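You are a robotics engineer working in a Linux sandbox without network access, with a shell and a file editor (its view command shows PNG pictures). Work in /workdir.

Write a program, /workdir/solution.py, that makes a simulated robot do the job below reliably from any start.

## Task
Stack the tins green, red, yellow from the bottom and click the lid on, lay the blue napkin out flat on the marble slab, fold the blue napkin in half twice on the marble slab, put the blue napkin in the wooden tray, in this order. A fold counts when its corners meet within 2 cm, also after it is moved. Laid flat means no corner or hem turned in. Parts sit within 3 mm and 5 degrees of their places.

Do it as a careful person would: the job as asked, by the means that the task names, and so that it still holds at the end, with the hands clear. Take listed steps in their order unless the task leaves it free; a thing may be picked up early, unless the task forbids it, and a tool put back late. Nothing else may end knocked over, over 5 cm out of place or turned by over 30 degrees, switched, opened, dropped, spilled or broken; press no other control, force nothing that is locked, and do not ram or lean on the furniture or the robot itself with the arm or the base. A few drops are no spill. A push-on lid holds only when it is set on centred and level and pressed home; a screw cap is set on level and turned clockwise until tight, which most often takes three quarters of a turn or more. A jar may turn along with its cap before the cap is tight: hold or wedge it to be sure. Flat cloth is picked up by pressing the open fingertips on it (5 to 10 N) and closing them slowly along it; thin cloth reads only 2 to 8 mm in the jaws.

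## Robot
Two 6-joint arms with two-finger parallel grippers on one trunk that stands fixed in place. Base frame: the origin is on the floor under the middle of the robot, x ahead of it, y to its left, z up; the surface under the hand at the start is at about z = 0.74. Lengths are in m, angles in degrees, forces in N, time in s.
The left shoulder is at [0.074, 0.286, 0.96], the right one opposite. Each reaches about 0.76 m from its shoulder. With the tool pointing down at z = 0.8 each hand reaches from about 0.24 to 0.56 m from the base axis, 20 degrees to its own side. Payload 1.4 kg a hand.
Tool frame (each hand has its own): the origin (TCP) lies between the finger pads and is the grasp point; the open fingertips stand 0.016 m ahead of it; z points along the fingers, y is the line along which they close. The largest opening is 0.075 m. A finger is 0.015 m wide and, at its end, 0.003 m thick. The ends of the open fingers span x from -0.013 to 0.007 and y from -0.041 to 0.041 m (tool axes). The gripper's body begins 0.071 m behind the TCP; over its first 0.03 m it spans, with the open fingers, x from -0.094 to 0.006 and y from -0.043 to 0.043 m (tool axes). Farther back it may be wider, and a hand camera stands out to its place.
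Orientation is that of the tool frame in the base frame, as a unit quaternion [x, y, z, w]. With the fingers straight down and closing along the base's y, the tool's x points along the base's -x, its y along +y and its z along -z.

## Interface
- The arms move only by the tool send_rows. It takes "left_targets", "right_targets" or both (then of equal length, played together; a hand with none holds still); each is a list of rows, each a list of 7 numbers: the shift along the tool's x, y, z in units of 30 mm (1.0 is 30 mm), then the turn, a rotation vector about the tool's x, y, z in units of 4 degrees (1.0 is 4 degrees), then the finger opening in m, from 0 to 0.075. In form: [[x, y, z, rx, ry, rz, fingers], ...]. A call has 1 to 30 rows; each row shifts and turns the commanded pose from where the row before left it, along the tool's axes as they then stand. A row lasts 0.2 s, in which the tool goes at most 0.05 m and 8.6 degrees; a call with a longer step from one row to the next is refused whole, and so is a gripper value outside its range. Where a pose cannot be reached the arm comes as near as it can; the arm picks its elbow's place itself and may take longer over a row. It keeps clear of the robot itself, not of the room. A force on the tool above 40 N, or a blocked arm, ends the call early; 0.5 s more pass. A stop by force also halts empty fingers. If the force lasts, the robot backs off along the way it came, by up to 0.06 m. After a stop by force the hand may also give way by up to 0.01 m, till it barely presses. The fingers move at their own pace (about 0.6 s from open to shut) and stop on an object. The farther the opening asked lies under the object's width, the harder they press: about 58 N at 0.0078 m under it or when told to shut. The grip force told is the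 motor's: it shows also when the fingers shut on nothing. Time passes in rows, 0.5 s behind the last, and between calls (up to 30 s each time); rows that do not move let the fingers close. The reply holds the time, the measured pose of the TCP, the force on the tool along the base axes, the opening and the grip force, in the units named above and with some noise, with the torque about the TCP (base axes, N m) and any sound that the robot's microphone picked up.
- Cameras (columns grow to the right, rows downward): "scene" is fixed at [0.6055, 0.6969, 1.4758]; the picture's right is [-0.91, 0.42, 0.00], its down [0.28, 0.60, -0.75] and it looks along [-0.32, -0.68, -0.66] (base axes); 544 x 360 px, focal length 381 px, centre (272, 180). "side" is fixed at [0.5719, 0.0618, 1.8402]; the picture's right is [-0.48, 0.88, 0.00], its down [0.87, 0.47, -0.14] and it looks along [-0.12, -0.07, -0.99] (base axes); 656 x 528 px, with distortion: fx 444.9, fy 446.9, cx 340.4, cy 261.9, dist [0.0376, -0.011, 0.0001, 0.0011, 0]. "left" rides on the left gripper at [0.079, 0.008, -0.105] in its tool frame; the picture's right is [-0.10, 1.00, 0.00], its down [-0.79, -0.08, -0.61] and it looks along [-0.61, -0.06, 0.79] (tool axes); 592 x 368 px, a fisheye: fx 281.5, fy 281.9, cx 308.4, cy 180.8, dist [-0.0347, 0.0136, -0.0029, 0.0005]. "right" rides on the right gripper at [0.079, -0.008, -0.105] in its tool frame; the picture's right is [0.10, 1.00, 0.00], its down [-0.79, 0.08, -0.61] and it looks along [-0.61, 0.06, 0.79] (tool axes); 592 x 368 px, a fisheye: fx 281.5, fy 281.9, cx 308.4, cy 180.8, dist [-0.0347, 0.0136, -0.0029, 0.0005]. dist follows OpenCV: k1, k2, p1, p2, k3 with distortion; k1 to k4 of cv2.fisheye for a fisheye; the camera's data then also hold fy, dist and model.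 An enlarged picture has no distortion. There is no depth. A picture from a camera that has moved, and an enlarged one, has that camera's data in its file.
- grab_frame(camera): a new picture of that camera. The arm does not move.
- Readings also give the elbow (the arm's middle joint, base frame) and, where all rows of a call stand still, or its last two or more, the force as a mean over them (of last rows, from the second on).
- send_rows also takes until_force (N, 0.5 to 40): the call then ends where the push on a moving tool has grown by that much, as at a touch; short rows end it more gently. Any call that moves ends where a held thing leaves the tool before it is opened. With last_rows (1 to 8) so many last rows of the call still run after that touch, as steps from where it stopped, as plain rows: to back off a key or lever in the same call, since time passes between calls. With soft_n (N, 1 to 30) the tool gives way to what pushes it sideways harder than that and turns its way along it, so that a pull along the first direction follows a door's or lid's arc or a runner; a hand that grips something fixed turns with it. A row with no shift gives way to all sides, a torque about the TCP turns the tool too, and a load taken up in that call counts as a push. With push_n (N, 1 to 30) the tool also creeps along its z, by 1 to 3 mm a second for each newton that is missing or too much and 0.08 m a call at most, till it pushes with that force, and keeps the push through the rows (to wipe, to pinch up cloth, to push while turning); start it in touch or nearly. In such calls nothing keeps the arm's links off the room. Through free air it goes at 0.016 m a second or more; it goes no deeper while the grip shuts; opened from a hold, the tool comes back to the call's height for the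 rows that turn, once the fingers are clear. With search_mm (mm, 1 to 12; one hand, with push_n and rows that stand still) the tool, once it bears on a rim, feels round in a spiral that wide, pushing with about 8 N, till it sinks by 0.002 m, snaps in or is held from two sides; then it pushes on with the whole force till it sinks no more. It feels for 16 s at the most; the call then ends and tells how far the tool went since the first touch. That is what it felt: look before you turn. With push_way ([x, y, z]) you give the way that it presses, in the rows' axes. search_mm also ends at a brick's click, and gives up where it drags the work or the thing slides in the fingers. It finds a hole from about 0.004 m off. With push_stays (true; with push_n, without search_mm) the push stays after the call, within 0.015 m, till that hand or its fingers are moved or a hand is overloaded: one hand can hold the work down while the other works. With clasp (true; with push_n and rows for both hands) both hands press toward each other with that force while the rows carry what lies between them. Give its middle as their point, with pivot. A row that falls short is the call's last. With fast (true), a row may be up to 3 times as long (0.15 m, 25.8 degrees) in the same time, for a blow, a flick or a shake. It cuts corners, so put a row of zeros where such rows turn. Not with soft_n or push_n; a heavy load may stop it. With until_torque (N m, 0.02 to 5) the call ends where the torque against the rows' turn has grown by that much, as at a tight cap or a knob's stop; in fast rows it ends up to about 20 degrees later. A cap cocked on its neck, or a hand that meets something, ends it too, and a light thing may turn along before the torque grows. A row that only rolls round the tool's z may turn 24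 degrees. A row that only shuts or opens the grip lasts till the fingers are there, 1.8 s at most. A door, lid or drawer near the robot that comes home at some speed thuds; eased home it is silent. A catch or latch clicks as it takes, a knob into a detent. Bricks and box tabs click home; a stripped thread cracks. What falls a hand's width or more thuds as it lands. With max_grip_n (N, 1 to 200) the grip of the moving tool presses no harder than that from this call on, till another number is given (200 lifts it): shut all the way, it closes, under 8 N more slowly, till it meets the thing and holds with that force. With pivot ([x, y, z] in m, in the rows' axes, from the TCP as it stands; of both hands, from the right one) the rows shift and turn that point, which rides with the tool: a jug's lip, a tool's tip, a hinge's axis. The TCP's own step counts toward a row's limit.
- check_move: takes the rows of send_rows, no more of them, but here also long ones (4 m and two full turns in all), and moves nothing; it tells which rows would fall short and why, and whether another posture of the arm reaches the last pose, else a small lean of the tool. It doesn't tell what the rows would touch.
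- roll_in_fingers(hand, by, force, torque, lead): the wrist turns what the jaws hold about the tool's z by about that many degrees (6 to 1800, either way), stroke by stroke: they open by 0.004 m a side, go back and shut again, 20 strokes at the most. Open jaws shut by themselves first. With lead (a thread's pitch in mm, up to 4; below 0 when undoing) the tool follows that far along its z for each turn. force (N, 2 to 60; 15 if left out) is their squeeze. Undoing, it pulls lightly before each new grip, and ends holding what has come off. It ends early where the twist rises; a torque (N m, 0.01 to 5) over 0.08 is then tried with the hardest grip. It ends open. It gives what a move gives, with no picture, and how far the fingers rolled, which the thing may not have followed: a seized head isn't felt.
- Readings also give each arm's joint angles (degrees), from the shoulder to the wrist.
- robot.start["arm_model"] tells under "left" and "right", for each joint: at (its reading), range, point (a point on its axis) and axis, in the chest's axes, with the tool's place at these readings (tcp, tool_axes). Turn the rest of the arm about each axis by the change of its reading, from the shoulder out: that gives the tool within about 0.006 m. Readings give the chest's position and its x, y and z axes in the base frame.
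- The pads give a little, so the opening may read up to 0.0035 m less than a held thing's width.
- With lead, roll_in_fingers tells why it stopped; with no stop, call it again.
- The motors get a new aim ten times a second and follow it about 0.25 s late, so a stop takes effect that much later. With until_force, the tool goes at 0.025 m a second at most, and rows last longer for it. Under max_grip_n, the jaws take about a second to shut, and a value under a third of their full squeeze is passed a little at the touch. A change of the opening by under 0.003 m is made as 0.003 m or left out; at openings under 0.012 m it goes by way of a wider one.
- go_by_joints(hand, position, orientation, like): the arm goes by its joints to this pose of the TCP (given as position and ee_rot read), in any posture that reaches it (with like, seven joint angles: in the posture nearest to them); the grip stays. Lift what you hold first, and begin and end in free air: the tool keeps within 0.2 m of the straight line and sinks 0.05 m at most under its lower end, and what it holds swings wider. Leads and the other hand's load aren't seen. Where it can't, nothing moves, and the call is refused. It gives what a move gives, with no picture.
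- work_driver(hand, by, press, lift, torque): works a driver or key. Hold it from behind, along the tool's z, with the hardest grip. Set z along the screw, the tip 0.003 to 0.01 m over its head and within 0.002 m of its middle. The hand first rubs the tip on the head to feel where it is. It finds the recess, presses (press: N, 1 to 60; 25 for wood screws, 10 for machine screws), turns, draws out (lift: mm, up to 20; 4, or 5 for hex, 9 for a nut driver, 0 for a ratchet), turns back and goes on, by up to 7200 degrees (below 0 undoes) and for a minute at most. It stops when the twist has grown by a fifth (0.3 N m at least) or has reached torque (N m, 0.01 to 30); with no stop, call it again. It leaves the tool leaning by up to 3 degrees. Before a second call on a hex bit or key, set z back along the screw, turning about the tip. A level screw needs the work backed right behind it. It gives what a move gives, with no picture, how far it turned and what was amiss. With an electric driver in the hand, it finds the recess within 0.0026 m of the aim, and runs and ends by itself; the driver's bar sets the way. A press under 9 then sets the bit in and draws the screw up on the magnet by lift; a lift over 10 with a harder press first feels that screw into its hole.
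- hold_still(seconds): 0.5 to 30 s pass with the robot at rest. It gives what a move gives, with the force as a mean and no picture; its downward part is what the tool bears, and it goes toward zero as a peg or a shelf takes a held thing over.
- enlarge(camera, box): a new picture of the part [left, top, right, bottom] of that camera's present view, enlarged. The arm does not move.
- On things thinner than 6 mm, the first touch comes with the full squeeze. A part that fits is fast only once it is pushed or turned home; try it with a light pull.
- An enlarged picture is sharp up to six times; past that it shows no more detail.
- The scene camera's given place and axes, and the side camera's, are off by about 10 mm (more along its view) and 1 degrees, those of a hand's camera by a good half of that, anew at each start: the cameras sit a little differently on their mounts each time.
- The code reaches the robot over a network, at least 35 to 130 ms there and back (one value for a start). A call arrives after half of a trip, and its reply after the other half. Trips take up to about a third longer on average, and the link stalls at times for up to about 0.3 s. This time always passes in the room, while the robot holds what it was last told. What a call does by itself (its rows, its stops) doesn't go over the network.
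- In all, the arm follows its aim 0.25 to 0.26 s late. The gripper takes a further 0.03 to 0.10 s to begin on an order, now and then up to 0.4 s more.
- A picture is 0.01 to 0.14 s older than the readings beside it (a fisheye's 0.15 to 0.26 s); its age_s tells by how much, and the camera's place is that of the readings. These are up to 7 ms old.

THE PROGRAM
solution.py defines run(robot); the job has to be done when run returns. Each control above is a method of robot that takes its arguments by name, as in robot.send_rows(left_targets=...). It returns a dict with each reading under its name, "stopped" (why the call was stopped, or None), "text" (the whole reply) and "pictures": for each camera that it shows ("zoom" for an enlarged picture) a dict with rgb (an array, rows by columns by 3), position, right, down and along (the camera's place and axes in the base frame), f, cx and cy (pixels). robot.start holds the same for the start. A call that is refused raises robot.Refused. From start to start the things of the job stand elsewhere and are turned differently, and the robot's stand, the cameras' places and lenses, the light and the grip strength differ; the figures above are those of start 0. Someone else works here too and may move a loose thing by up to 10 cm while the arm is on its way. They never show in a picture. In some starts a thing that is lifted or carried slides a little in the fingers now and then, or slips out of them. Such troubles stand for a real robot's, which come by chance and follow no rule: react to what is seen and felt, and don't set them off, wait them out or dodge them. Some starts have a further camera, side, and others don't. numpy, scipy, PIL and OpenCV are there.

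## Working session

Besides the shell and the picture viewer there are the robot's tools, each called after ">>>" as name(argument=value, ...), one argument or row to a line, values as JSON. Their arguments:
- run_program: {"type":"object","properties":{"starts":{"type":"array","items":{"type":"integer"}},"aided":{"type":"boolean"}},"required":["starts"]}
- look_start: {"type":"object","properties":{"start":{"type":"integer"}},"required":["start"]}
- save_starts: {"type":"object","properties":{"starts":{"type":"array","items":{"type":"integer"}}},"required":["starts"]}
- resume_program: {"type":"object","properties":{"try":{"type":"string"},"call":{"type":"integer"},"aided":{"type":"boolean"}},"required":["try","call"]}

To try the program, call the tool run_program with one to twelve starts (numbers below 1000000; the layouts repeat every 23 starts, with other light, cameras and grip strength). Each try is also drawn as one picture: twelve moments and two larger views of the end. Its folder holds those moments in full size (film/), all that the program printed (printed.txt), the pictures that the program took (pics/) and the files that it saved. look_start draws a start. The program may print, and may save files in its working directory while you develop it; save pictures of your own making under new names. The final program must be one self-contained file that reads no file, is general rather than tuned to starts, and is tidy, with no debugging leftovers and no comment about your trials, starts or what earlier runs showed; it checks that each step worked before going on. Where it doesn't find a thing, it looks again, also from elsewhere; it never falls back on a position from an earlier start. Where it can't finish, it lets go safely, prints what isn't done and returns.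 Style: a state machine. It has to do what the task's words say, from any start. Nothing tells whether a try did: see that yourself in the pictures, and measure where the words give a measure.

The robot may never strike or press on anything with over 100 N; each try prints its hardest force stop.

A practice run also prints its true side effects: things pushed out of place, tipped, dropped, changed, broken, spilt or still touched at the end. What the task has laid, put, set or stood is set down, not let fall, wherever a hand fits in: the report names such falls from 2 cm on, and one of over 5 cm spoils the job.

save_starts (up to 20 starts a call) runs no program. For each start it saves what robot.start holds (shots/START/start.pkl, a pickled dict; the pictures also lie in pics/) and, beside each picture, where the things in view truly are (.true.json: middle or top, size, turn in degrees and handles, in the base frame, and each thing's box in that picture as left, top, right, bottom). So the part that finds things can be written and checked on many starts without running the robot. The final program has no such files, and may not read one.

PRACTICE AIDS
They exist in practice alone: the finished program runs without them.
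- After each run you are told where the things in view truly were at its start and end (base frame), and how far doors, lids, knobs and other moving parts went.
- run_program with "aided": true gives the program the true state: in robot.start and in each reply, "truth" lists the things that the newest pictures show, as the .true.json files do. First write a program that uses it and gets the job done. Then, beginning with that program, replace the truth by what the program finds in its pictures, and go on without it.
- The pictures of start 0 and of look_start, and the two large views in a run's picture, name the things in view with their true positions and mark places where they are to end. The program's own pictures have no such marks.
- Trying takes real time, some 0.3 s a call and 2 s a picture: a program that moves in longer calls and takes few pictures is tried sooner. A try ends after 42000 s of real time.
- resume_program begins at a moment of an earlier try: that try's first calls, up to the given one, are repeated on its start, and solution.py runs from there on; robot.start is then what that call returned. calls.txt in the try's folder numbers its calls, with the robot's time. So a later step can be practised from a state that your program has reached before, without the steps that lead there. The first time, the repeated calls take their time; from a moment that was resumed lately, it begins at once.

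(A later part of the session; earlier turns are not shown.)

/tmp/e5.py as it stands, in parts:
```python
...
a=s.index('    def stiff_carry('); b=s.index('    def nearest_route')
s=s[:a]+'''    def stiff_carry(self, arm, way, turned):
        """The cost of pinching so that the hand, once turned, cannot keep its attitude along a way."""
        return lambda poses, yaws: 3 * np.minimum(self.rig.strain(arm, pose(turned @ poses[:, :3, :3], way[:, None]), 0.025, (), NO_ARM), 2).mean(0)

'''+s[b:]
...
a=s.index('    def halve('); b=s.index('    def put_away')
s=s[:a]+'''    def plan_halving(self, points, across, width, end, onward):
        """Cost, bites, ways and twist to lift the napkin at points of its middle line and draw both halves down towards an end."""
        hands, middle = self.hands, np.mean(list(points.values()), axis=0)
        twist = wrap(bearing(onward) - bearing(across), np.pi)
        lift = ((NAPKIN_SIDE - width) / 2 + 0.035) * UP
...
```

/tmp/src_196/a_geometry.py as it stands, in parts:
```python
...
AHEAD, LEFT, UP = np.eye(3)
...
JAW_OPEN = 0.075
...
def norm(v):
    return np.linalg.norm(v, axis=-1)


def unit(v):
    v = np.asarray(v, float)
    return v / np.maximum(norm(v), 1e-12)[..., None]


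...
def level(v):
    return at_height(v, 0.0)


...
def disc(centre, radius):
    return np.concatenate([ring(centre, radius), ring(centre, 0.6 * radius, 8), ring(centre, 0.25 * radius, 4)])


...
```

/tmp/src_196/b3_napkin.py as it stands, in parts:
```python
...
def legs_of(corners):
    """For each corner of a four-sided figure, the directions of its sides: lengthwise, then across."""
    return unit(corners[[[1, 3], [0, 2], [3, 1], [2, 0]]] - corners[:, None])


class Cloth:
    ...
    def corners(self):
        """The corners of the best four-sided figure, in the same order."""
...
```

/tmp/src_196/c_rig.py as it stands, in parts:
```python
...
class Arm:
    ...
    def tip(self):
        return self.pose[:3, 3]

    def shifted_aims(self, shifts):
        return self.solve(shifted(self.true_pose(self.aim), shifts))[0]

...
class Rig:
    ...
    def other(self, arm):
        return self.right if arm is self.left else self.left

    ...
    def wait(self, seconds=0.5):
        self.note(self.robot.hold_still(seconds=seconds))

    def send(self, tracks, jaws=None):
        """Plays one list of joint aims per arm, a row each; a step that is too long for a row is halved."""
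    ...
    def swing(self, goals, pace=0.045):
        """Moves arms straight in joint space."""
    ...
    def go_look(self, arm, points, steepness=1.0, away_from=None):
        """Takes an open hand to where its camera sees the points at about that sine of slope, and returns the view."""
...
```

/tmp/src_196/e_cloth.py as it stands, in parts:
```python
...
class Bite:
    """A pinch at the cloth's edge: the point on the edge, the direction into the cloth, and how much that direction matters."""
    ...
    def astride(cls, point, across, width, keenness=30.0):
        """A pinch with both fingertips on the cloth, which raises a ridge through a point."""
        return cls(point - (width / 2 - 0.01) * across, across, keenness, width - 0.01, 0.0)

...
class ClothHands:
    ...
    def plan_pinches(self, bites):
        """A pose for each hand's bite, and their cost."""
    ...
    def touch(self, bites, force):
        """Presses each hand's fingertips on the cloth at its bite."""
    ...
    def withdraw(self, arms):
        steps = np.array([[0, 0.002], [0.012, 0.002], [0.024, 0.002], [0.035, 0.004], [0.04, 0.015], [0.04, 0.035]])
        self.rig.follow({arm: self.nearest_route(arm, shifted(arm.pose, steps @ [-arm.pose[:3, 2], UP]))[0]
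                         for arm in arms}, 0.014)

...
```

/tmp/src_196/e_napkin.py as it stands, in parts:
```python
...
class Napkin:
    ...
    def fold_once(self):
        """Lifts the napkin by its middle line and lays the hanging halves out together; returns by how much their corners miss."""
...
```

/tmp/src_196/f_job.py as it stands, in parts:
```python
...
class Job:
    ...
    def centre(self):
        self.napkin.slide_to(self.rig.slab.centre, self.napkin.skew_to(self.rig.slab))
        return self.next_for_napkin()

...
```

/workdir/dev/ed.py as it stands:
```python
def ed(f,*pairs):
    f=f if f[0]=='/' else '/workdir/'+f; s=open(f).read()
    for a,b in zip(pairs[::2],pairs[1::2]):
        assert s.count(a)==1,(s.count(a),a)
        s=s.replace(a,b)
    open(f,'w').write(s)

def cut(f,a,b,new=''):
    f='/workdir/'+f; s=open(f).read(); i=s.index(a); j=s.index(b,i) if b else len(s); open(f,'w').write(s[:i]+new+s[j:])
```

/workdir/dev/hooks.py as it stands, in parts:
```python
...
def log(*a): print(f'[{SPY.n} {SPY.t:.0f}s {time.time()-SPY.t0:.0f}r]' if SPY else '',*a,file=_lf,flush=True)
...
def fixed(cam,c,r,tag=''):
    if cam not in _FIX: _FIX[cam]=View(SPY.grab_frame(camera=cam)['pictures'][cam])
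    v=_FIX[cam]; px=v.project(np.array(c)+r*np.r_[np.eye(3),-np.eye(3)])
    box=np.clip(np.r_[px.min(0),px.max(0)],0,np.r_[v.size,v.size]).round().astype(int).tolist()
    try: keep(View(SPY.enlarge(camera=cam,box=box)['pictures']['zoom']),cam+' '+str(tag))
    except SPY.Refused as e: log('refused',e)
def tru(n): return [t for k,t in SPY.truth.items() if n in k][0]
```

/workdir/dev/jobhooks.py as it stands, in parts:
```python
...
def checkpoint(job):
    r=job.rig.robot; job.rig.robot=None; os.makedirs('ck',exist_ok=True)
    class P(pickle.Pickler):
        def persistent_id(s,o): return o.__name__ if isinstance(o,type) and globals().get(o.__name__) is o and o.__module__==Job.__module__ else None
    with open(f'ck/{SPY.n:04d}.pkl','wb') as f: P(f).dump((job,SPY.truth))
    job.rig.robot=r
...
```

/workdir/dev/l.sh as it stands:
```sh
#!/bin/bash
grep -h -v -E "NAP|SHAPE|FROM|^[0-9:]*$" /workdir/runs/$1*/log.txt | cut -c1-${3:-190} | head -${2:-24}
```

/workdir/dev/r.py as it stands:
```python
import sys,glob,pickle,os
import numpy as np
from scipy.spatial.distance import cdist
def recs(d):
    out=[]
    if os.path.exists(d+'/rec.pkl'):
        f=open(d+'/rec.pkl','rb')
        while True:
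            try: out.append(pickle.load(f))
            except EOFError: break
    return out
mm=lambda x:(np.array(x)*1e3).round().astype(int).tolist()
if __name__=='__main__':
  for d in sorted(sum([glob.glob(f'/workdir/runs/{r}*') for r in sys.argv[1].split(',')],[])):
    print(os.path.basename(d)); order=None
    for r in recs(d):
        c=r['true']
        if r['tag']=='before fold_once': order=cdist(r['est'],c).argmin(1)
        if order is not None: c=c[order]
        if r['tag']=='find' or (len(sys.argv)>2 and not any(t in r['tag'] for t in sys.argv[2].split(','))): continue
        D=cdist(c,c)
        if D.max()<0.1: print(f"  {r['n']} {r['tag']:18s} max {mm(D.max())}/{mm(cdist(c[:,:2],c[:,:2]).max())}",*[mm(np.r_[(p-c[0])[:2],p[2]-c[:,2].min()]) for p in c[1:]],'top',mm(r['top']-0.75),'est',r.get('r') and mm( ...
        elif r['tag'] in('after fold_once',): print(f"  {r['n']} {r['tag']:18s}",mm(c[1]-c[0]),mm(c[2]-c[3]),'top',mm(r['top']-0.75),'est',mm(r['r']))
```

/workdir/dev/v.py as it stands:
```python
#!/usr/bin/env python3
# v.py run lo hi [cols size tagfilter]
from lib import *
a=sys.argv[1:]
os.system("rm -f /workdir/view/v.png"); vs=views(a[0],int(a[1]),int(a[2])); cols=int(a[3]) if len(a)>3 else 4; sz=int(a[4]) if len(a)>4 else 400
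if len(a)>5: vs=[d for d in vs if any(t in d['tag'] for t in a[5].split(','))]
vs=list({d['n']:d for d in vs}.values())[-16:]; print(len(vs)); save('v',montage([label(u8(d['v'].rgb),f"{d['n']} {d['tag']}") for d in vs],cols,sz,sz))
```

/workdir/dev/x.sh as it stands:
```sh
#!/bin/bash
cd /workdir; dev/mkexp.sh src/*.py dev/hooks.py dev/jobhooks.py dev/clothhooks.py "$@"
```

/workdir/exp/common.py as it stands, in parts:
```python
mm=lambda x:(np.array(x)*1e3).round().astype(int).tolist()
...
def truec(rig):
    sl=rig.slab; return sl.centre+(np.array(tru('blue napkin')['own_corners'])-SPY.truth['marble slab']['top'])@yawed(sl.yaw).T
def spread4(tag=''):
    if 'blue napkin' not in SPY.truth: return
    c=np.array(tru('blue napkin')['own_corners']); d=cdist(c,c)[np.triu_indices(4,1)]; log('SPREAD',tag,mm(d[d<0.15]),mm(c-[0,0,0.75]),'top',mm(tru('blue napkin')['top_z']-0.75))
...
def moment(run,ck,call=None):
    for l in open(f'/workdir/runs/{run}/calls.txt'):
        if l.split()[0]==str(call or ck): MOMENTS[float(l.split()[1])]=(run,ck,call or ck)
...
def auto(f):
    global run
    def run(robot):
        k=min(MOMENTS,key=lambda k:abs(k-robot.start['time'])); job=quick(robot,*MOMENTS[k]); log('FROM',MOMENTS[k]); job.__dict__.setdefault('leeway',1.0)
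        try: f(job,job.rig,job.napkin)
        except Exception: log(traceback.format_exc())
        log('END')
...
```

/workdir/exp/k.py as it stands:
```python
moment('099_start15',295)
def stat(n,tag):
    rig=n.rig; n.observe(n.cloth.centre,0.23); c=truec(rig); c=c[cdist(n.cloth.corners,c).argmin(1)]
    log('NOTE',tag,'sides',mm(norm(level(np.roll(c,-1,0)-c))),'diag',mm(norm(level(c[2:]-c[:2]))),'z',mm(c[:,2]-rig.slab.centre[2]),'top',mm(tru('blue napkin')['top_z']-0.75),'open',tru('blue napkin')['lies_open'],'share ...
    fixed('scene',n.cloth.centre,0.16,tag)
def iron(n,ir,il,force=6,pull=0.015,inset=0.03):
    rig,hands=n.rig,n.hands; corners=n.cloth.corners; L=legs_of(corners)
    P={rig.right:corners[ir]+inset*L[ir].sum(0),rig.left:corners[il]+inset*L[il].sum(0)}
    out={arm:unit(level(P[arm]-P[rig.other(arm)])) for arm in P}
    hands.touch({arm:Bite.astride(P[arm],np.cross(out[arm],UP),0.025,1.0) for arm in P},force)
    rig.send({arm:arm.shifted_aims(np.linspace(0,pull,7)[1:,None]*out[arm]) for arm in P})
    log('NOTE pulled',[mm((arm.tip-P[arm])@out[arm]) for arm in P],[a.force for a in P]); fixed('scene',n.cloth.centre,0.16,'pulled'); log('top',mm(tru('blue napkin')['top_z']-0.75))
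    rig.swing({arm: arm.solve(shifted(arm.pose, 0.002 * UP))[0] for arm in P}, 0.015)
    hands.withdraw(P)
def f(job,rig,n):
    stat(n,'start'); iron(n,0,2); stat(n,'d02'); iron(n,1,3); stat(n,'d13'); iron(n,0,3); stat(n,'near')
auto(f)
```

View /workdir/view/v.png

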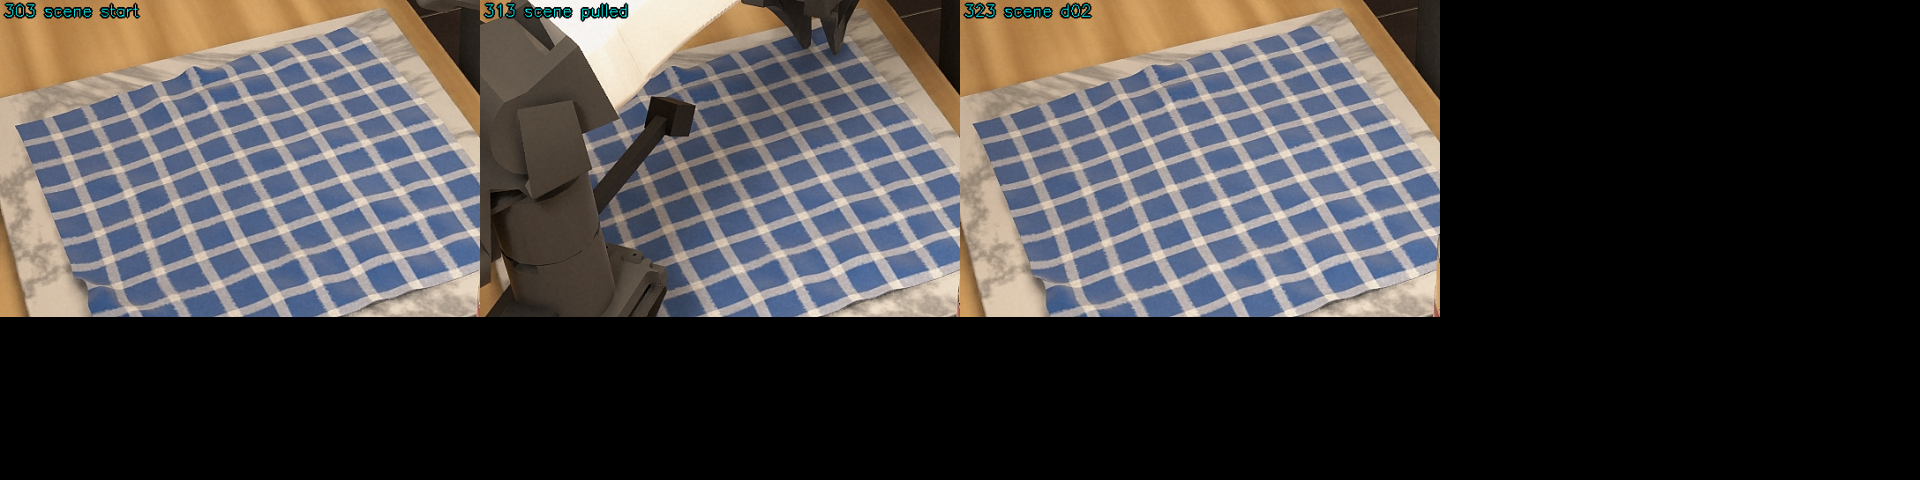

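```bash
cd /workdir && python3 - <<'EOF'
import sys; sys.path.insert(0,'dev')
from ed import *
ed('exp/k.py',"moment('099_start15',295)","moment('099_start15',295); moment('155_start53',403); moment('155_start50',338)",
"""    P={rig.right:corners[ir]+inset*L[ir].sum(0),rig.left:corners[il]+inset*L[il].sum(0)}
    out={arm:unit(level(P[arm]-P[rig.other(arm)])) for arm in P}
    hands.touch({arm:Bite.astride(P[arm],np.cross(out[arm],UP),0.025,1.0) for arm in P},force)
""","""    for inset in(inset,0.045,0.06,0.08):
        P={rig.right:corners[ir]+inset*L[ir].sum(0),rig.left:corners[il]+inset*L[il].sum(0)}
        out={arm:unit(level(P[arm]-P[rig.other(arm)])) for arm in P}
        B={arm:Bite.astride(P[arm],np.cross(out[arm],UP),0.025,1.0) for arm in P}
        if np.isfinite(hands.plan_pinches(B)[1]): break
    log('inset',inset); hands.touch(B,force)
""","iron(n,0,3); stat(n,'near')","checkpoint(job); n.fold_once(); spread4(); fixed('scene',n.cloth.centre,0.14,'f1')")
EOF
dev/x.sh exp/common.py exp/k.py; ls runs/155_start53/ck | tr '\n' ' '
```

```text
0071.pkl 0079.pkl 0127.pkl 0171.pkl 0220.pkl 0224.pkl 0237.pkl 0253.pkl 0268.pkl 0284.pkl 0299.pkl 0315.pkl 0330.pkl 0349.pkl 0370.pkl 0389.pkl 0403.pkl 0438.pkl 0458.pkl 0474.pkl 0491.pkl 0506.pkl 0516.pkl 0522.pkl 0540.pkl 0555.pkl 0573.pkl 0589.pkl 0603.pkl 0621.pkl 0636.pkl 0655.pkl 0676.pkl 0700.pkl 0731.pkl 0748.pkl 0764.pkl 0780.pkl 0799.pkl 0820.pkl 0843.pkl 
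```

>>> resume_program(
  try="155_start53",
  call=403,
  aided=true,
)

```text
start 53: the program ran to its end; ended at 702 s after 29 calls; force stops 0; side effects: none; picture: runs/200_start53/film.png
truly, at the start (base frame, m): green tiffin tin middle [0.336, 0.523, 0.763], turned 39.0 degrees; red tiffin tin middle [0.386, 0.044, 0.763], turned -122.0 degrees; yellow tiffin tin middle [0.346, 0.654, 0.763], turned -77.0 degrees; tiffin lid middle [0.442, -0.085, 0.754], turned 172.0 degrees; blue napkin middle [0.638, 0.003, 0.763], its own corners [[0.634, 0.024, 0.741], [0.712, -0.054, 0.741], [0.673, 0.046, 0.741], [0.528, 0.056, 0.742]], 17% lying open; marble slab top [0.46, 0.29, 0.75], turned -90.0 degrees; lunch tray top [0.53, 0.602, 0.745], turned -90.0 degrees; wooden tray middle [0.53, 0.602, 0.751], turned -90.0 degrees
truly, at the end (base frame, m): green tiffin tin middle [0.337, 0.524, 0.763], turned 39.0 degrees; red tiffin tin middle [0.337, 0.525, 0.803], turned -51.0 degrees; yellow tiffin tin middle [0.337, 0.525, 0.843], turned -74.0 degrees; tiffin lid middle [0.337, 0.525, 0.874], turned -116.0 degrees; blue napkin middle [0.462, 0.29, 0.752], its own corners [[0.31, 0.446, 0.751], [0.613, 0.443, 0.751], [0.62, 0.132, 0.751], [0.318, 0.138, 0.762]], 97% lying open; marble slab top [0.46, 0.29, 0.75], turned -90.0 degrees; lunch tray top [0.53, 0.602, 0.745], turned -90.0 degrees; wooden tray middle [0.53, 0.602, 0.751], turned -90.0 degrees
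```

```bash
cd /workdir; dev/l.sh 200 30; cd dev; python3 v.py 200_start53 0 999 3 600 scene
```

```text
[409 661s 5r]   seen stat 2 share 1.01 hem [0.3] open 0.95
[409 661s 5r] NOTE start sides [299, 307, 297, 307] diag [417, 439] z [8, 1, 1, 1] top 14 open 0.95 share 1.01
[411 661s 6r] inset 0.03
[420 679s 26r] NOTE pulled [0, 8] [array([ 6.2, 10.6,  3.5]), array([-12.4,  -3.4,   6.3])]
[421 679s 27r] top 14
[430 696s 45r]   seen stat 2 share 1.02 hem [0.313] open 0.97
[430 696s 45r] NOTE d02 sides [302, 311, 303, 308] diag [424, 441] z [12, 1, 1, 1] top 13 open 0.97 share 1.022
[431 696s 45r] inset 0.08
[432 702s 49r] Traceback (most recent call last):
  File "solution.py", line 2411, in run
    try: f(job,job.rig,job.napkin)
         ~^^^^^^^^^^^^^^^^^^^^^^^^
  File "solution.py", line 2459, in f
    stat(n,'start'); iron(n,0,2); stat(n,'d02'); iron(n,1,3); stat(n,'d13'); checkpoint(job); n.fold_once(); spread4(); fixed('scene',n.cloth.centre,0.14,'f1')
                                                 ~~~~^^^^^^^
  File "solution.py", line 2453, in iron
    log('inset',inset); hands.touch(B,force)
                        ~~~~~~~~~~~^^^^^^^^^
  File "solution.py", line 1577, in touch
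    raise Setback("the napkin cannot be reached there")
<run_path>.Setback: the napkin cannot be reached there
[432 702s 49r] END
3
```

View /workdir/view/v.png

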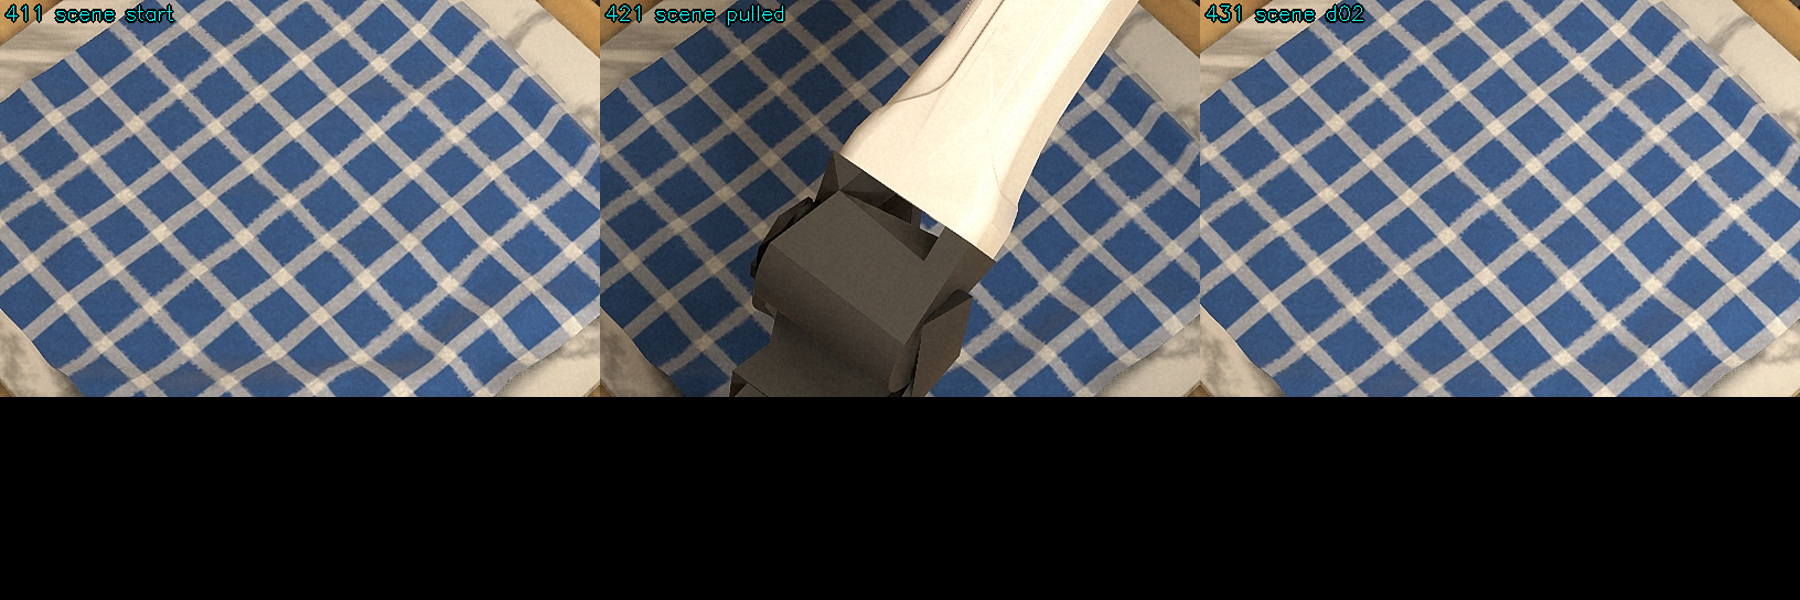

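```bash
cd /workdir && python3 - <<'EOF'
import sys; sys.path.insert(0,'dev')
from ed import *
cut('exp/k.py',"    rig.send({arm:arm.shifted_aims(np.lin","    rig.swing(","""    for k in range(4):
        rig.send({arm:arm.shifted_aims(np.linspace(0,pull,4)[1:,None]*out[arm]) for arm in P})
        fixed('scene',n.cloth.centre,0.2,'pulled'); c=truec(rig); c=c[cdist(n.cloth.corners,c).argmin(1)]
        log('NOTE pulled',[mm((arm.tip-P[arm])@out[arm]) for arm in P],[mm(arm.tip[2]-P[arm][2]) for arm in P],[a.force for a in P],'diag',mm(norm(level(c[2:]-c[:2]))),'z',mm(c[:,2]-rig.slab.centre[2]),'top',mm(tru('blue napkin')['top_z']-0.75))
""")
ed('exp/k.py',"pull=0.015","pull=0.009","iron(n,1,3); stat(n,'d13'); ","","fixed('scene',n.cloth.centre,0.16,tag)","fixed('scene',n.cloth.centre,0.2,tag)")
EOF
grep -n "rig.swing" exp/k.py; dev/x.sh exp/common.py exp/k.py
```

```text
18:    rig.swing({arm: arm.solve(shifted(arm.pose, 0.002 * UP))[0] for arm in P}, 0.015)
```

>>> resume_program(
  try="155_start53",
  call=403,
  aided=true,
)

```text
start 53: the program ran to its end; ended at 754 s after 60 calls; force stops 0; side effects: none; picture: runs/201_start53/film.png
truly, at the start (base frame, m): green tiffin tin middle [0.336, 0.523, 0.763], turned 39.0 degrees; red tiffin tin middle [0.386, 0.044, 0.763], turned -122.0 degrees; yellow tiffin tin middle [0.346, 0.654, 0.763], turned -77.0 degrees; tiffin lid middle [0.442, -0.085, 0.754], turned 172.0 degrees; blue napkin middle [0.638, 0.003, 0.763], its own corners [[0.634, 0.024, 0.741], [0.712, -0.054, 0.741], [0.673, 0.046, 0.741], [0.528, 0.056, 0.742]], 17% lying open; marble slab top [0.46, 0.29, 0.75], turned -90.0 degrees; lunch tray top [0.53, 0.602, 0.745], turned -90.0 degrees; wooden tray middle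 [0.53, 0.602, 0.751], turned -90.0 degrees
truly, at the end (base frame, m): green tiffin tin middle [0.337, 0.524, 0.763], turned 39.0 degrees; red tiffin tin middle [0.337, 0.525, 0.803], turned -51.0 degrees; yellow tiffin tin middle [0.337, 0.525, 0.843], turned -74.0 degrees; tiffin lid middle [0.337, 0.525, 0.874], turned -116.0 degrees; blue napkin middle [0.391, 0.29, 0.753], its own corners [[0.458, 0.453, 0.758], [0.448, 0.446, 0.752], [0.46, 0.134, 0.757], [0.477, 0.142, 0.751]], 50% lying open; marble slab top [0.46, 0.29, 0.75], turned -90.0 degrees; lunch tray top [0.53, 0.602, 0.745], turned -90.0 degrees; wooden tray middle [0.53, 0.602, 0.751], turned -90.0 degrees
```

```bash
cd /workdir; dev/l.sh 201 30; cd dev; python3 v.py 201_start53 0 999 4 480 scene
```

```text
[409 661s 5r]   seen stat 2 share 1.01 hem [0.302] open 0.95
[409 661s 5r] NOTE start sides [299, 307, 297, 307] diag [417, 439] z [8, 1, 1, 1] top 14 open 0.95 share 1.01
[411 661s 6r] inset 0.03
[421 679s 26r] NOTE pulled [-5, 5] [3, 0] [array([3.4, 4.6, 7. ]), array([-7.6, -2. ,  4.8])] diag [419, 439] z [11, 1, 1, 1] top 14
[423 680s 30r] NOTE pulled [0, 9] [3, 0] [array([2.2, 3.8, 6.3]), array([-4.9, -1.6,  5.2])] diag [426, 441] z [11, 1, 1, 1] top 13
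[425 681s 34r] NOTE pulled [7, 16] [4, 1] [array([7.4, 9.4, 3.5]), array([ 5. , -0.5,  4.8])] diag [438, 438] z [11, 1, 1, 1] top 12
[427 682s 38r] NOTE pulled [13, 21] [4, 0] [array([4.2, 6.9, 4. ]), array([-3. , -2.4,  6.6])] diag [446, 429] z [10, 1, 1, 1] top 11
[436 700s 56r]   seen stat 2 share 1.01 hem [0.31] open 0.95
[436 700s 56r] NOTE d02 sides [302, 312, 305, 306] diag [437, 429] z [12, 1, 1, 1] top 12 open 0.95 share 1.008
[447 726s 105r]   shut [2.0, 1.8]
[447 726s 105r]   drawn [('left', 2.0, [0, 0, 1], 'yaw 88 z [ 0.  0. -1.]'), ('right', 1.8, [2, 4, 3], 'yaw 81 z [ 0.1   0.57 -0.81]')]
[450 736s 143r]   release at [2.0, 1.8]
[456 748s 159r]   seen fold_once 1 share 0.53 hem [0.305] open 0.5
[459 751s 161r]   swatch top shift [-12, -4] fit 0.93 true-found [[0, 2, 3], [17, 10, -3]]
[462 754s 164r]   swatch top shift [-3, 0] fit 0.91 true-found [[4, 8, 4], [-6, 1, -2]]
[462 754s 164r]   RESULT fold_once 17
[462 754s 164r] SPREAD  [14, 20] [[458, 453, 8], [448, 446, 2], [460, 134, 7], [477, 142, 1]] top 19
[463 754s 164r] END
7
```

View /workdir/view/v.png

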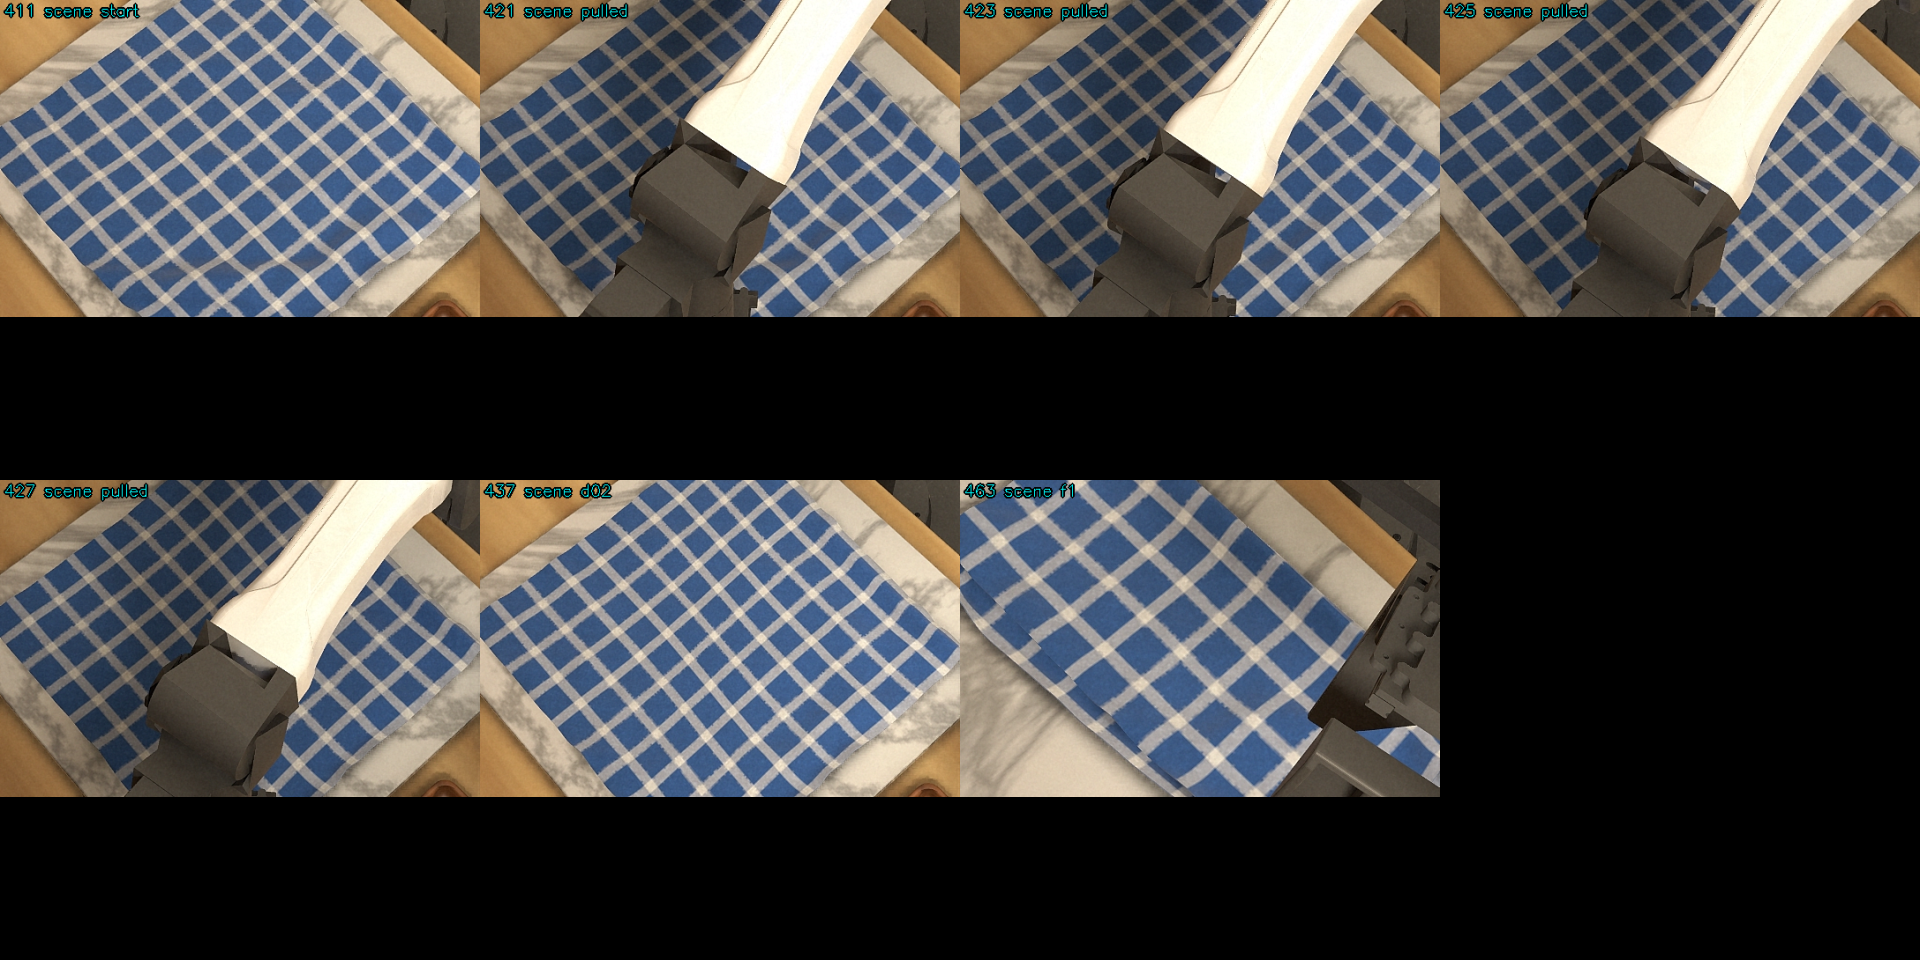

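```bash
cd /workdir/dev; python3 v.py 201_start53 432 462 3 640 left,right
```

```text
5
```

View /workdir/view/v.png

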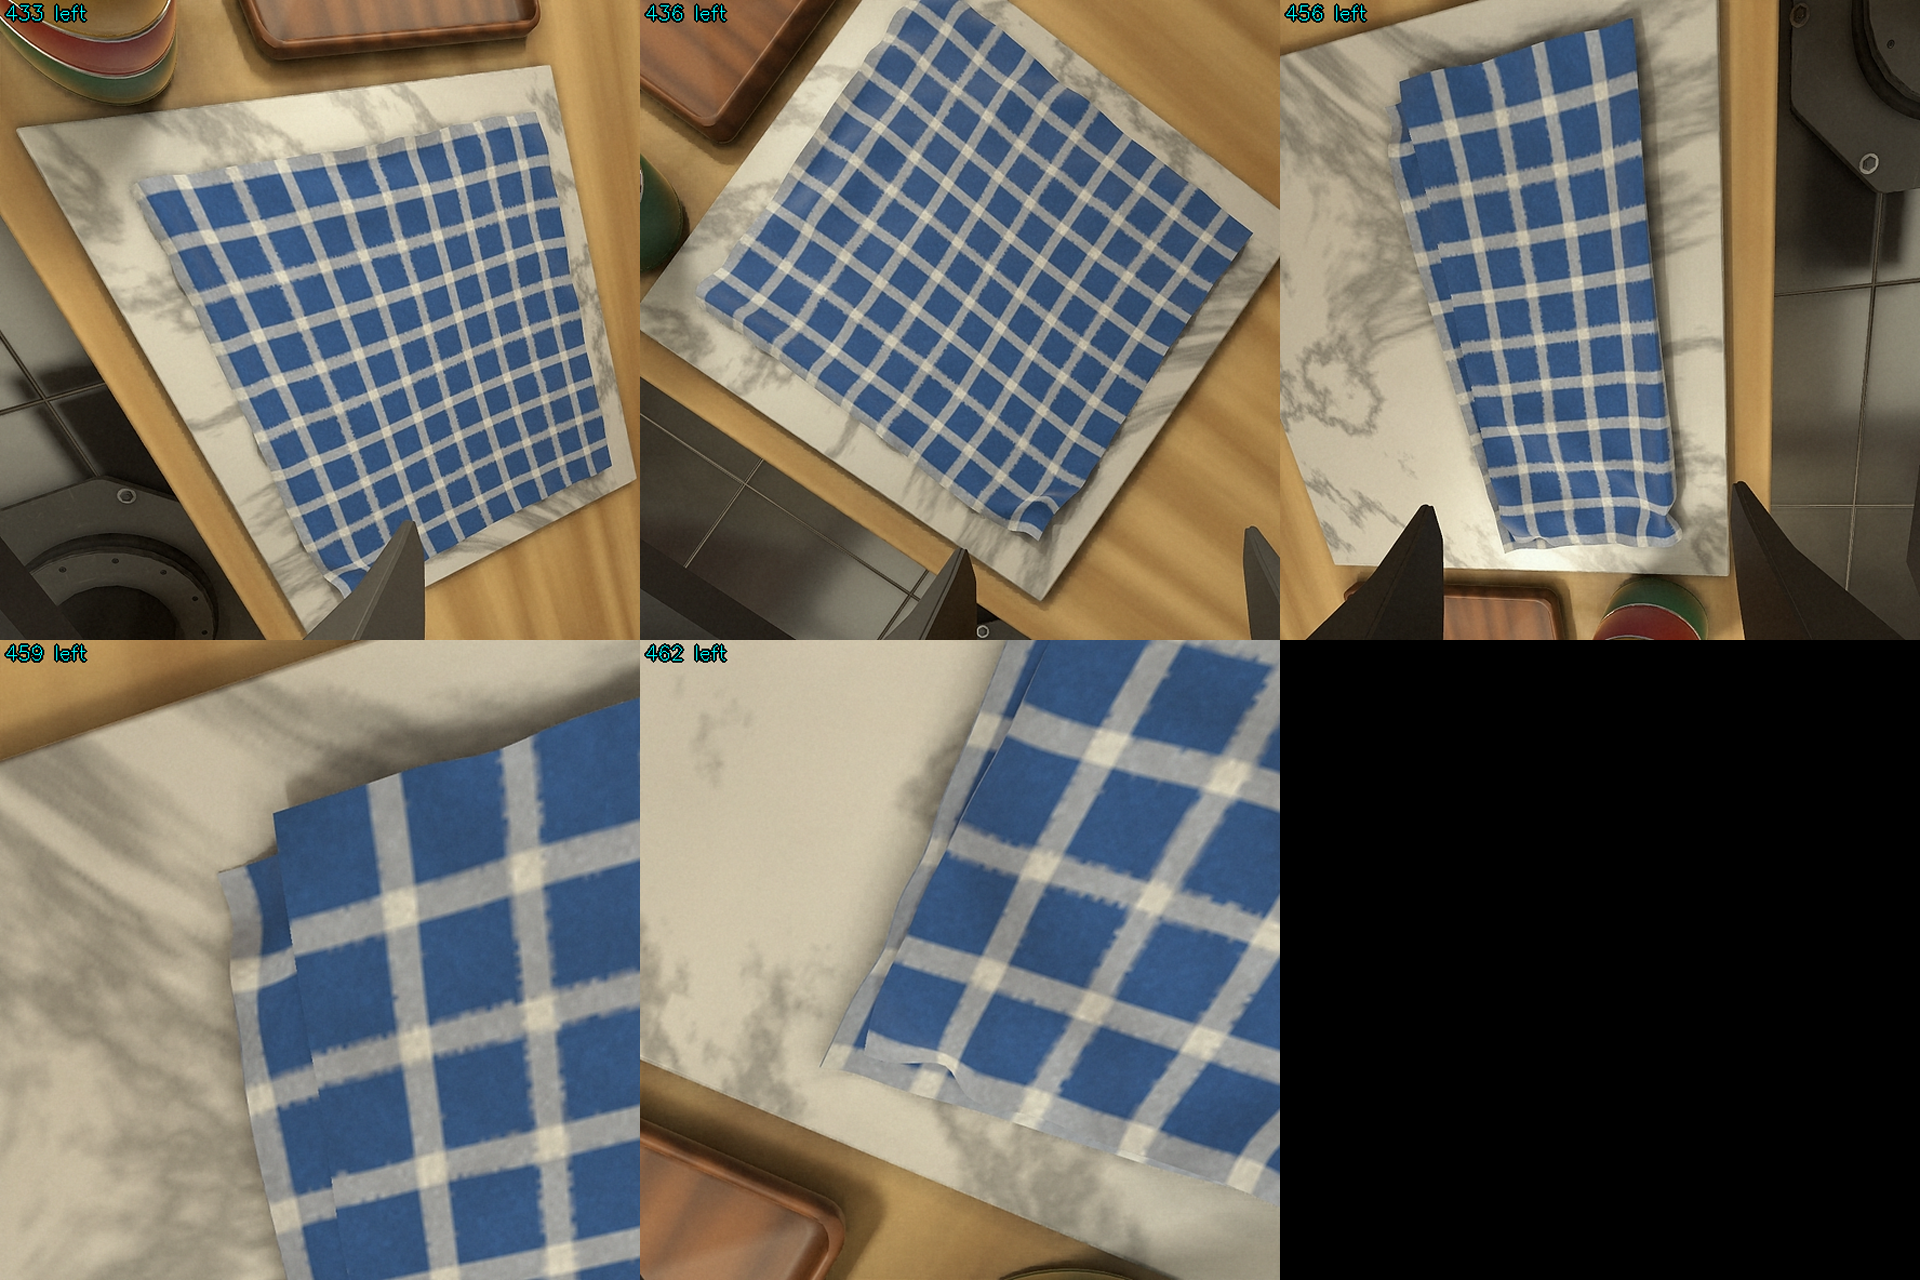

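```bash
cd /workdir/dev; cat > f1b.py <<'EOF'
from r import *
for d in sorted(sum([glob.glob(f'/workdir/runs/{r}*') for r in sys.argv[1].split(',')],[])):
    on=False
    for r in recs(d):
        c=r['true']
        if r['tag']=='before fold_once':
            order=cdist(r['est'],c).argmin(1); b=c[order]; e=r['est']; on=True; out=[d[-2:],r['n']]
        elif on and r['tag']=='pinched':
            out+=['tip-mid',[mm(r['tips'][h][0,3]-b[i].mean(0)[0]) for h,i in(('right',[0,1]),('left',[2,3]))],'j',[round(r['jaws'][h]*1e3,1) for h in('right','left')]]
        elif on and r['tag'] in('carried','after fold_once'):
            c=c[order]; out+=['|',*[','.join(map(str,mm(x))) for x in(c[1]-c[0],c[2]-c[3])]]
            if r['tag']!='carried': print(*out,'top',mm(r['top']-.75)); on=False
EOF
python3 f1b.py 155
```

```text
46 505 tip-mid [4, 5] j [2.3, 2.0] | 20,-5,14 -4,-11,14 | -15,-7,2 -7,-13,-2 | -14,-8,2 -7,-13,-1 top 14
46 964 tip-mid [-1, 1] j [1.6, 2.0] | 19,-32,-2 6,-13,18 | 13,-38,10 2,-7,1 | 12,-38,10 2,-7,1 top 22
48 362 tip-mid [1, 4] j [1.7, 7.1] | 1,4,-1 27,8,12 | 1,5,0 -17,13,9 | 1,5,0 -17,12,9 top 13
48 480 tip-mid [3, 3] j [1.7, 2.0] | 2,8,-3 23,6,18 | 4,7,7 -10,9,3 | 4,7,8 -10,9,3 top 22
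48 696 tip-mid [4, 2] j [1.7, 2.0] | 22,25,6 55,30,28 | -8,21,10 -5,28,17 | -8,21,11 -5,27,18 top 20
48 820 tip-mid [1, 3] j [2.0, 2.0] | 12,-9,2 -3,-9,35 | -11,-10,5 -14,-8,-8 | -9,-11,3 -15,-8,-9 top 24
50 338 tip-mid [5, 5] j [4.4, 1.9] | 15,-11,2 7,-12,17 | -4,-12,2 -4,-11,1 | -4,-11,4 -4,-11,1 top 22
50 550 tip-mid [4, 7] j [1.9, 2.2] | 38,-4,5 7,-2,24 | -5,-1,13 -18,4,-8 | -6,0,13 -18,4,-8 top 15
50 730 tip-mid [3, -1] j [2.2, 2.2] | -1,17,2 5,22,20 | 0,14,2 -14,20,1 | -1,15,2 -14,20,2 top 13
53 403 tip-mid [2, 7] j [2.0, 1.8] | 2,-8,21 -5,-15,30 | 6,-41,0 -12,-12,-13 | 8,-39,0 -12,-12,-13 top 15
53 700 tip-mid [8, 9] j [2.0, 1.8] | -13,-11,-13 8,-19,24 | 17,-12,-11 -24,-17,8 | 15,-13,-10 -23,-18,8 top 24
55 426 tip-mid [-2, 3] j [2.0, 1.7] | 22,6,5 15,7,2 | 0,2,3 1,5,0 | 0,2,3 1,4,0 top 12
55 556 tip-mid [3, -3] j [3.1, 2.0] | 16,1,1 5,-5,6 | 2,0,3 5,-4,1 | 2,1,3 4,-5,0 top 14
55 848 tip-mid [12, 6] j [2.0, 2.0] | 19,16,3 -3,11,7 | 1,13,12 -3,9,0 | 1,13,11 -4,9,0 top 23
56 397 tip-mid [3, 4] j [2.2, 1.8] | 14,0,7 -2,2,5 | -4,2,2 -3,3,-1 | -4,2,2 -3,3,-1 top 18
56 590 tip-mid [-1, 5] j [2.0, 2.0] | 8,4,-6 10,0,-2 | 16,5,-7 33,0,12 | 20,6,-5 32,0,11 top 27
56 735 tip-mid [2, 1] j [2.4, 1.8] | -2,9,-11 4,7,-7 | 15,8,-10 18,3,-6 | 15,9,-10 18,4,-7 top 22
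56 994 tip-mid [14, 14] j [1.5, 1.8] | 57,-7,33 44,-12,37 | -31,1,16 15,-7,21 | -29,1,16 16,-7,21 top 22
57 336 tip-mid [2, 3] j [2.3, 1.5] | 19,18,10 5,14,-4 | -1,15,20 0,0,1 | -2,16,19 0,0,1 top 20
57 625 tip-mid [1, 4] j [4.6, 1.9] | 12,-26,15 5,-23,-4 | -15,-32,-10 5,-24,0 | -15,-31,-10 6,-24,0 top 30
57 907 tip-mid [0, 6] j [1.5, 2.3] | 31,-11,-1 7,-10,8 | 2,-5,19 -9,-12,15 | 2,-4,19 -9,-13,15 top 20
59 363 tip-mid [-1, 0] j [2.0, 4.6] | 2,11,-12 2,10,1 | 17,9,0 0,11,1 | 17,9,0 -1,11,1 top 22
59 725 tip-mid [4, 0] j [2.0, 2.0] | 10,8,5 -6,19,11 | 2,14,3 -10,21,-13 | 2,15,3 -9,22,-12 top 18
64 496 tip-mid [4, 3] j [2.0, 1.8] | 4,7,13 33,22,-4 | -4,8,1 19,14,-6 | -5,8,1 20,16,-7 top 18
64 878 tip-mid [1, 4] j [1.8, 1.8] | 0,-14,-3 38,-29,8 | 2,-16,-3 2,-34,19 | 1,-16,-2 2,-33,18 top 21
```

```bash
cd /workdir && python3 - <<'EOF'
import sys; sys.path.insert(0,'dev')
from ed import *
cut('exp/k.py',"def f(job","auto(f)","""def st2(n,i,tag):
    rig=n.rig; co=n.cloth.corners; p=co[i]+0.04*legs_of(co)[i].sum(0); rig.go_look(rig.left,disc(p,0.08),0.6); c=truec(rig); c=c[cdist(co,c).argmin(1)]
    log('NOTE',tag,'sides',mm(norm(level(np.roll(c,-1,0)-c))),'diag',mm(norm(level(c[2:]-c[:2]))),'z',mm(c[:,2]-rig.slab.centre[2]),'top',mm(tru('blue napkin')['top_z']-0.75),'open',tru('blue napkin')['lies_open'])
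def spread(n,arm,spot,outward,force=5,dip=0,follow=0.5):
    h=n.hands; bite = Bite(spot, -outward, 10.0, 0.002, np.radians(dip))
    openings = np.linspace(bite.width, JAW_OPEN, 10)[1:]
    h.touch({arm: bite}, force)
    h.rig.send({arm: arm.shifted_aims(follow * (openings - bite.width)[:, None] * outward)}, {arm: openings})
    h.withdraw([arm])
def f(job,rig,n):
    co=n.cloth.corners; L=legs_of(co); arm=rig.left; i=0
    st2(n,i,'start')
    spread(n,arm,co[i]+0.035*L[i].sum(0),-unit(L[i].sum(0))); st2(n,i,'diag')
    spread(n,arm,co[i]+np.array([0.06,0.008])@L[i],-L[i][0]); st2(n,i,'leg0')
    spread(n,arm,co[i]+np.array([0.008,0.06])@L[i],-L[i][1]); st2(n,i,'leg1')
    rig.wait(20); st2(n,i,'waited')
""")
EOF
dev/x.sh exp/common.py exp/k.py
```

```text
(no output)
```

>>> resume_program(
  try="155_start53",
  call=403,
  aided=true,
)

```text
start 53: the program ran to its end; ended at 728 s after 38 calls; force stops 0; side effects: none; picture: runs/202_start53/film.png
truly, at the start (base frame, m): green tiffin tin middle [0.336, 0.523, 0.763], turned 39.0 degrees; red tiffin tin middle [0.386, 0.044, 0.763], turned -122.0 degrees; yellow tiffin tin middle [0.346, 0.654, 0.763], turned -77.0 degrees; tiffin lid middle [0.442, -0.085, 0.754], turned 172.0 degrees; blue napkin middle [0.638, 0.003, 0.763], its own corners [[0.634, 0.024, 0.741], [0.712, -0.054, 0.741], [0.673, 0.046, 0.741], [0.528, 0.056, 0.742]], 17% lying open; marble slab top [0.46, 0.29, 0.75], turned -90.0 degrees; lunch tray top [0.53, 0.602, 0.745], turned -90.0 degrees; wooden tray middle [0.53, 0.602, 0.751], turned -90.0 degrees
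truly, at the end (base frame, m): green tiffin tin middle [0.337, 0.524, 0.763], turned 39.0 degrees; red tiffin tin middle [0.337, 0.525, 0.803], turned -51.0 degrees; yellow tiffin tin middle [0.337, 0.525, 0.843], turned -74.0 degrees; tiffin lid middle [0.337, 0.525, 0.874], turned -116.0 degrees; blue napkin middle [0.39, 0.214, 0.749], its own corners [[0.257, 0.38, 0.741], [0.553, 0.356, 0.751], [0.536, 0.046, 0.741], [0.227, 0.073, 0.745]], 95% lying open; marble slab top [0.46, 0.29, 0.75], turned -90.0 degrees; lunch tray top [0.53, 0.602, 0.745], turned -90.0 degrees
```

```bash
cd /workdir; dev/l.sh 202 30; cd dev; python3 v.py 202_start53 0 999 5 384
```

```text
[406 660s 4r] NOTE start sides [299, 307, 297, 307] diag [417, 439] z [8, 1, 1, 1] top 14 open 0.95
[415 674s 27r] NOTE diag sides [309, 313, 304, 309] diag [432, 441] z [16, 1, 1, 1] top 16 open 0.97
[426 690s 51r] NOTE leg0 sides [308, 312, 302, 310] diag [433, 439] z [-10, -9, 1, 1] top 14 open 0.97
[437 705s 78r] NOTE leg1 sides [310, 310, 297, 308] diag [432, 435] z [-5, -9, 1, -9] top 9 open 0.95
[441 728s 93r] NOTE waited sides [310, 310, 297, 308] diag [432, 435] z [-5, -9, 1, -9] top 9 open 0.95
[441 728s 93r] END
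5
```

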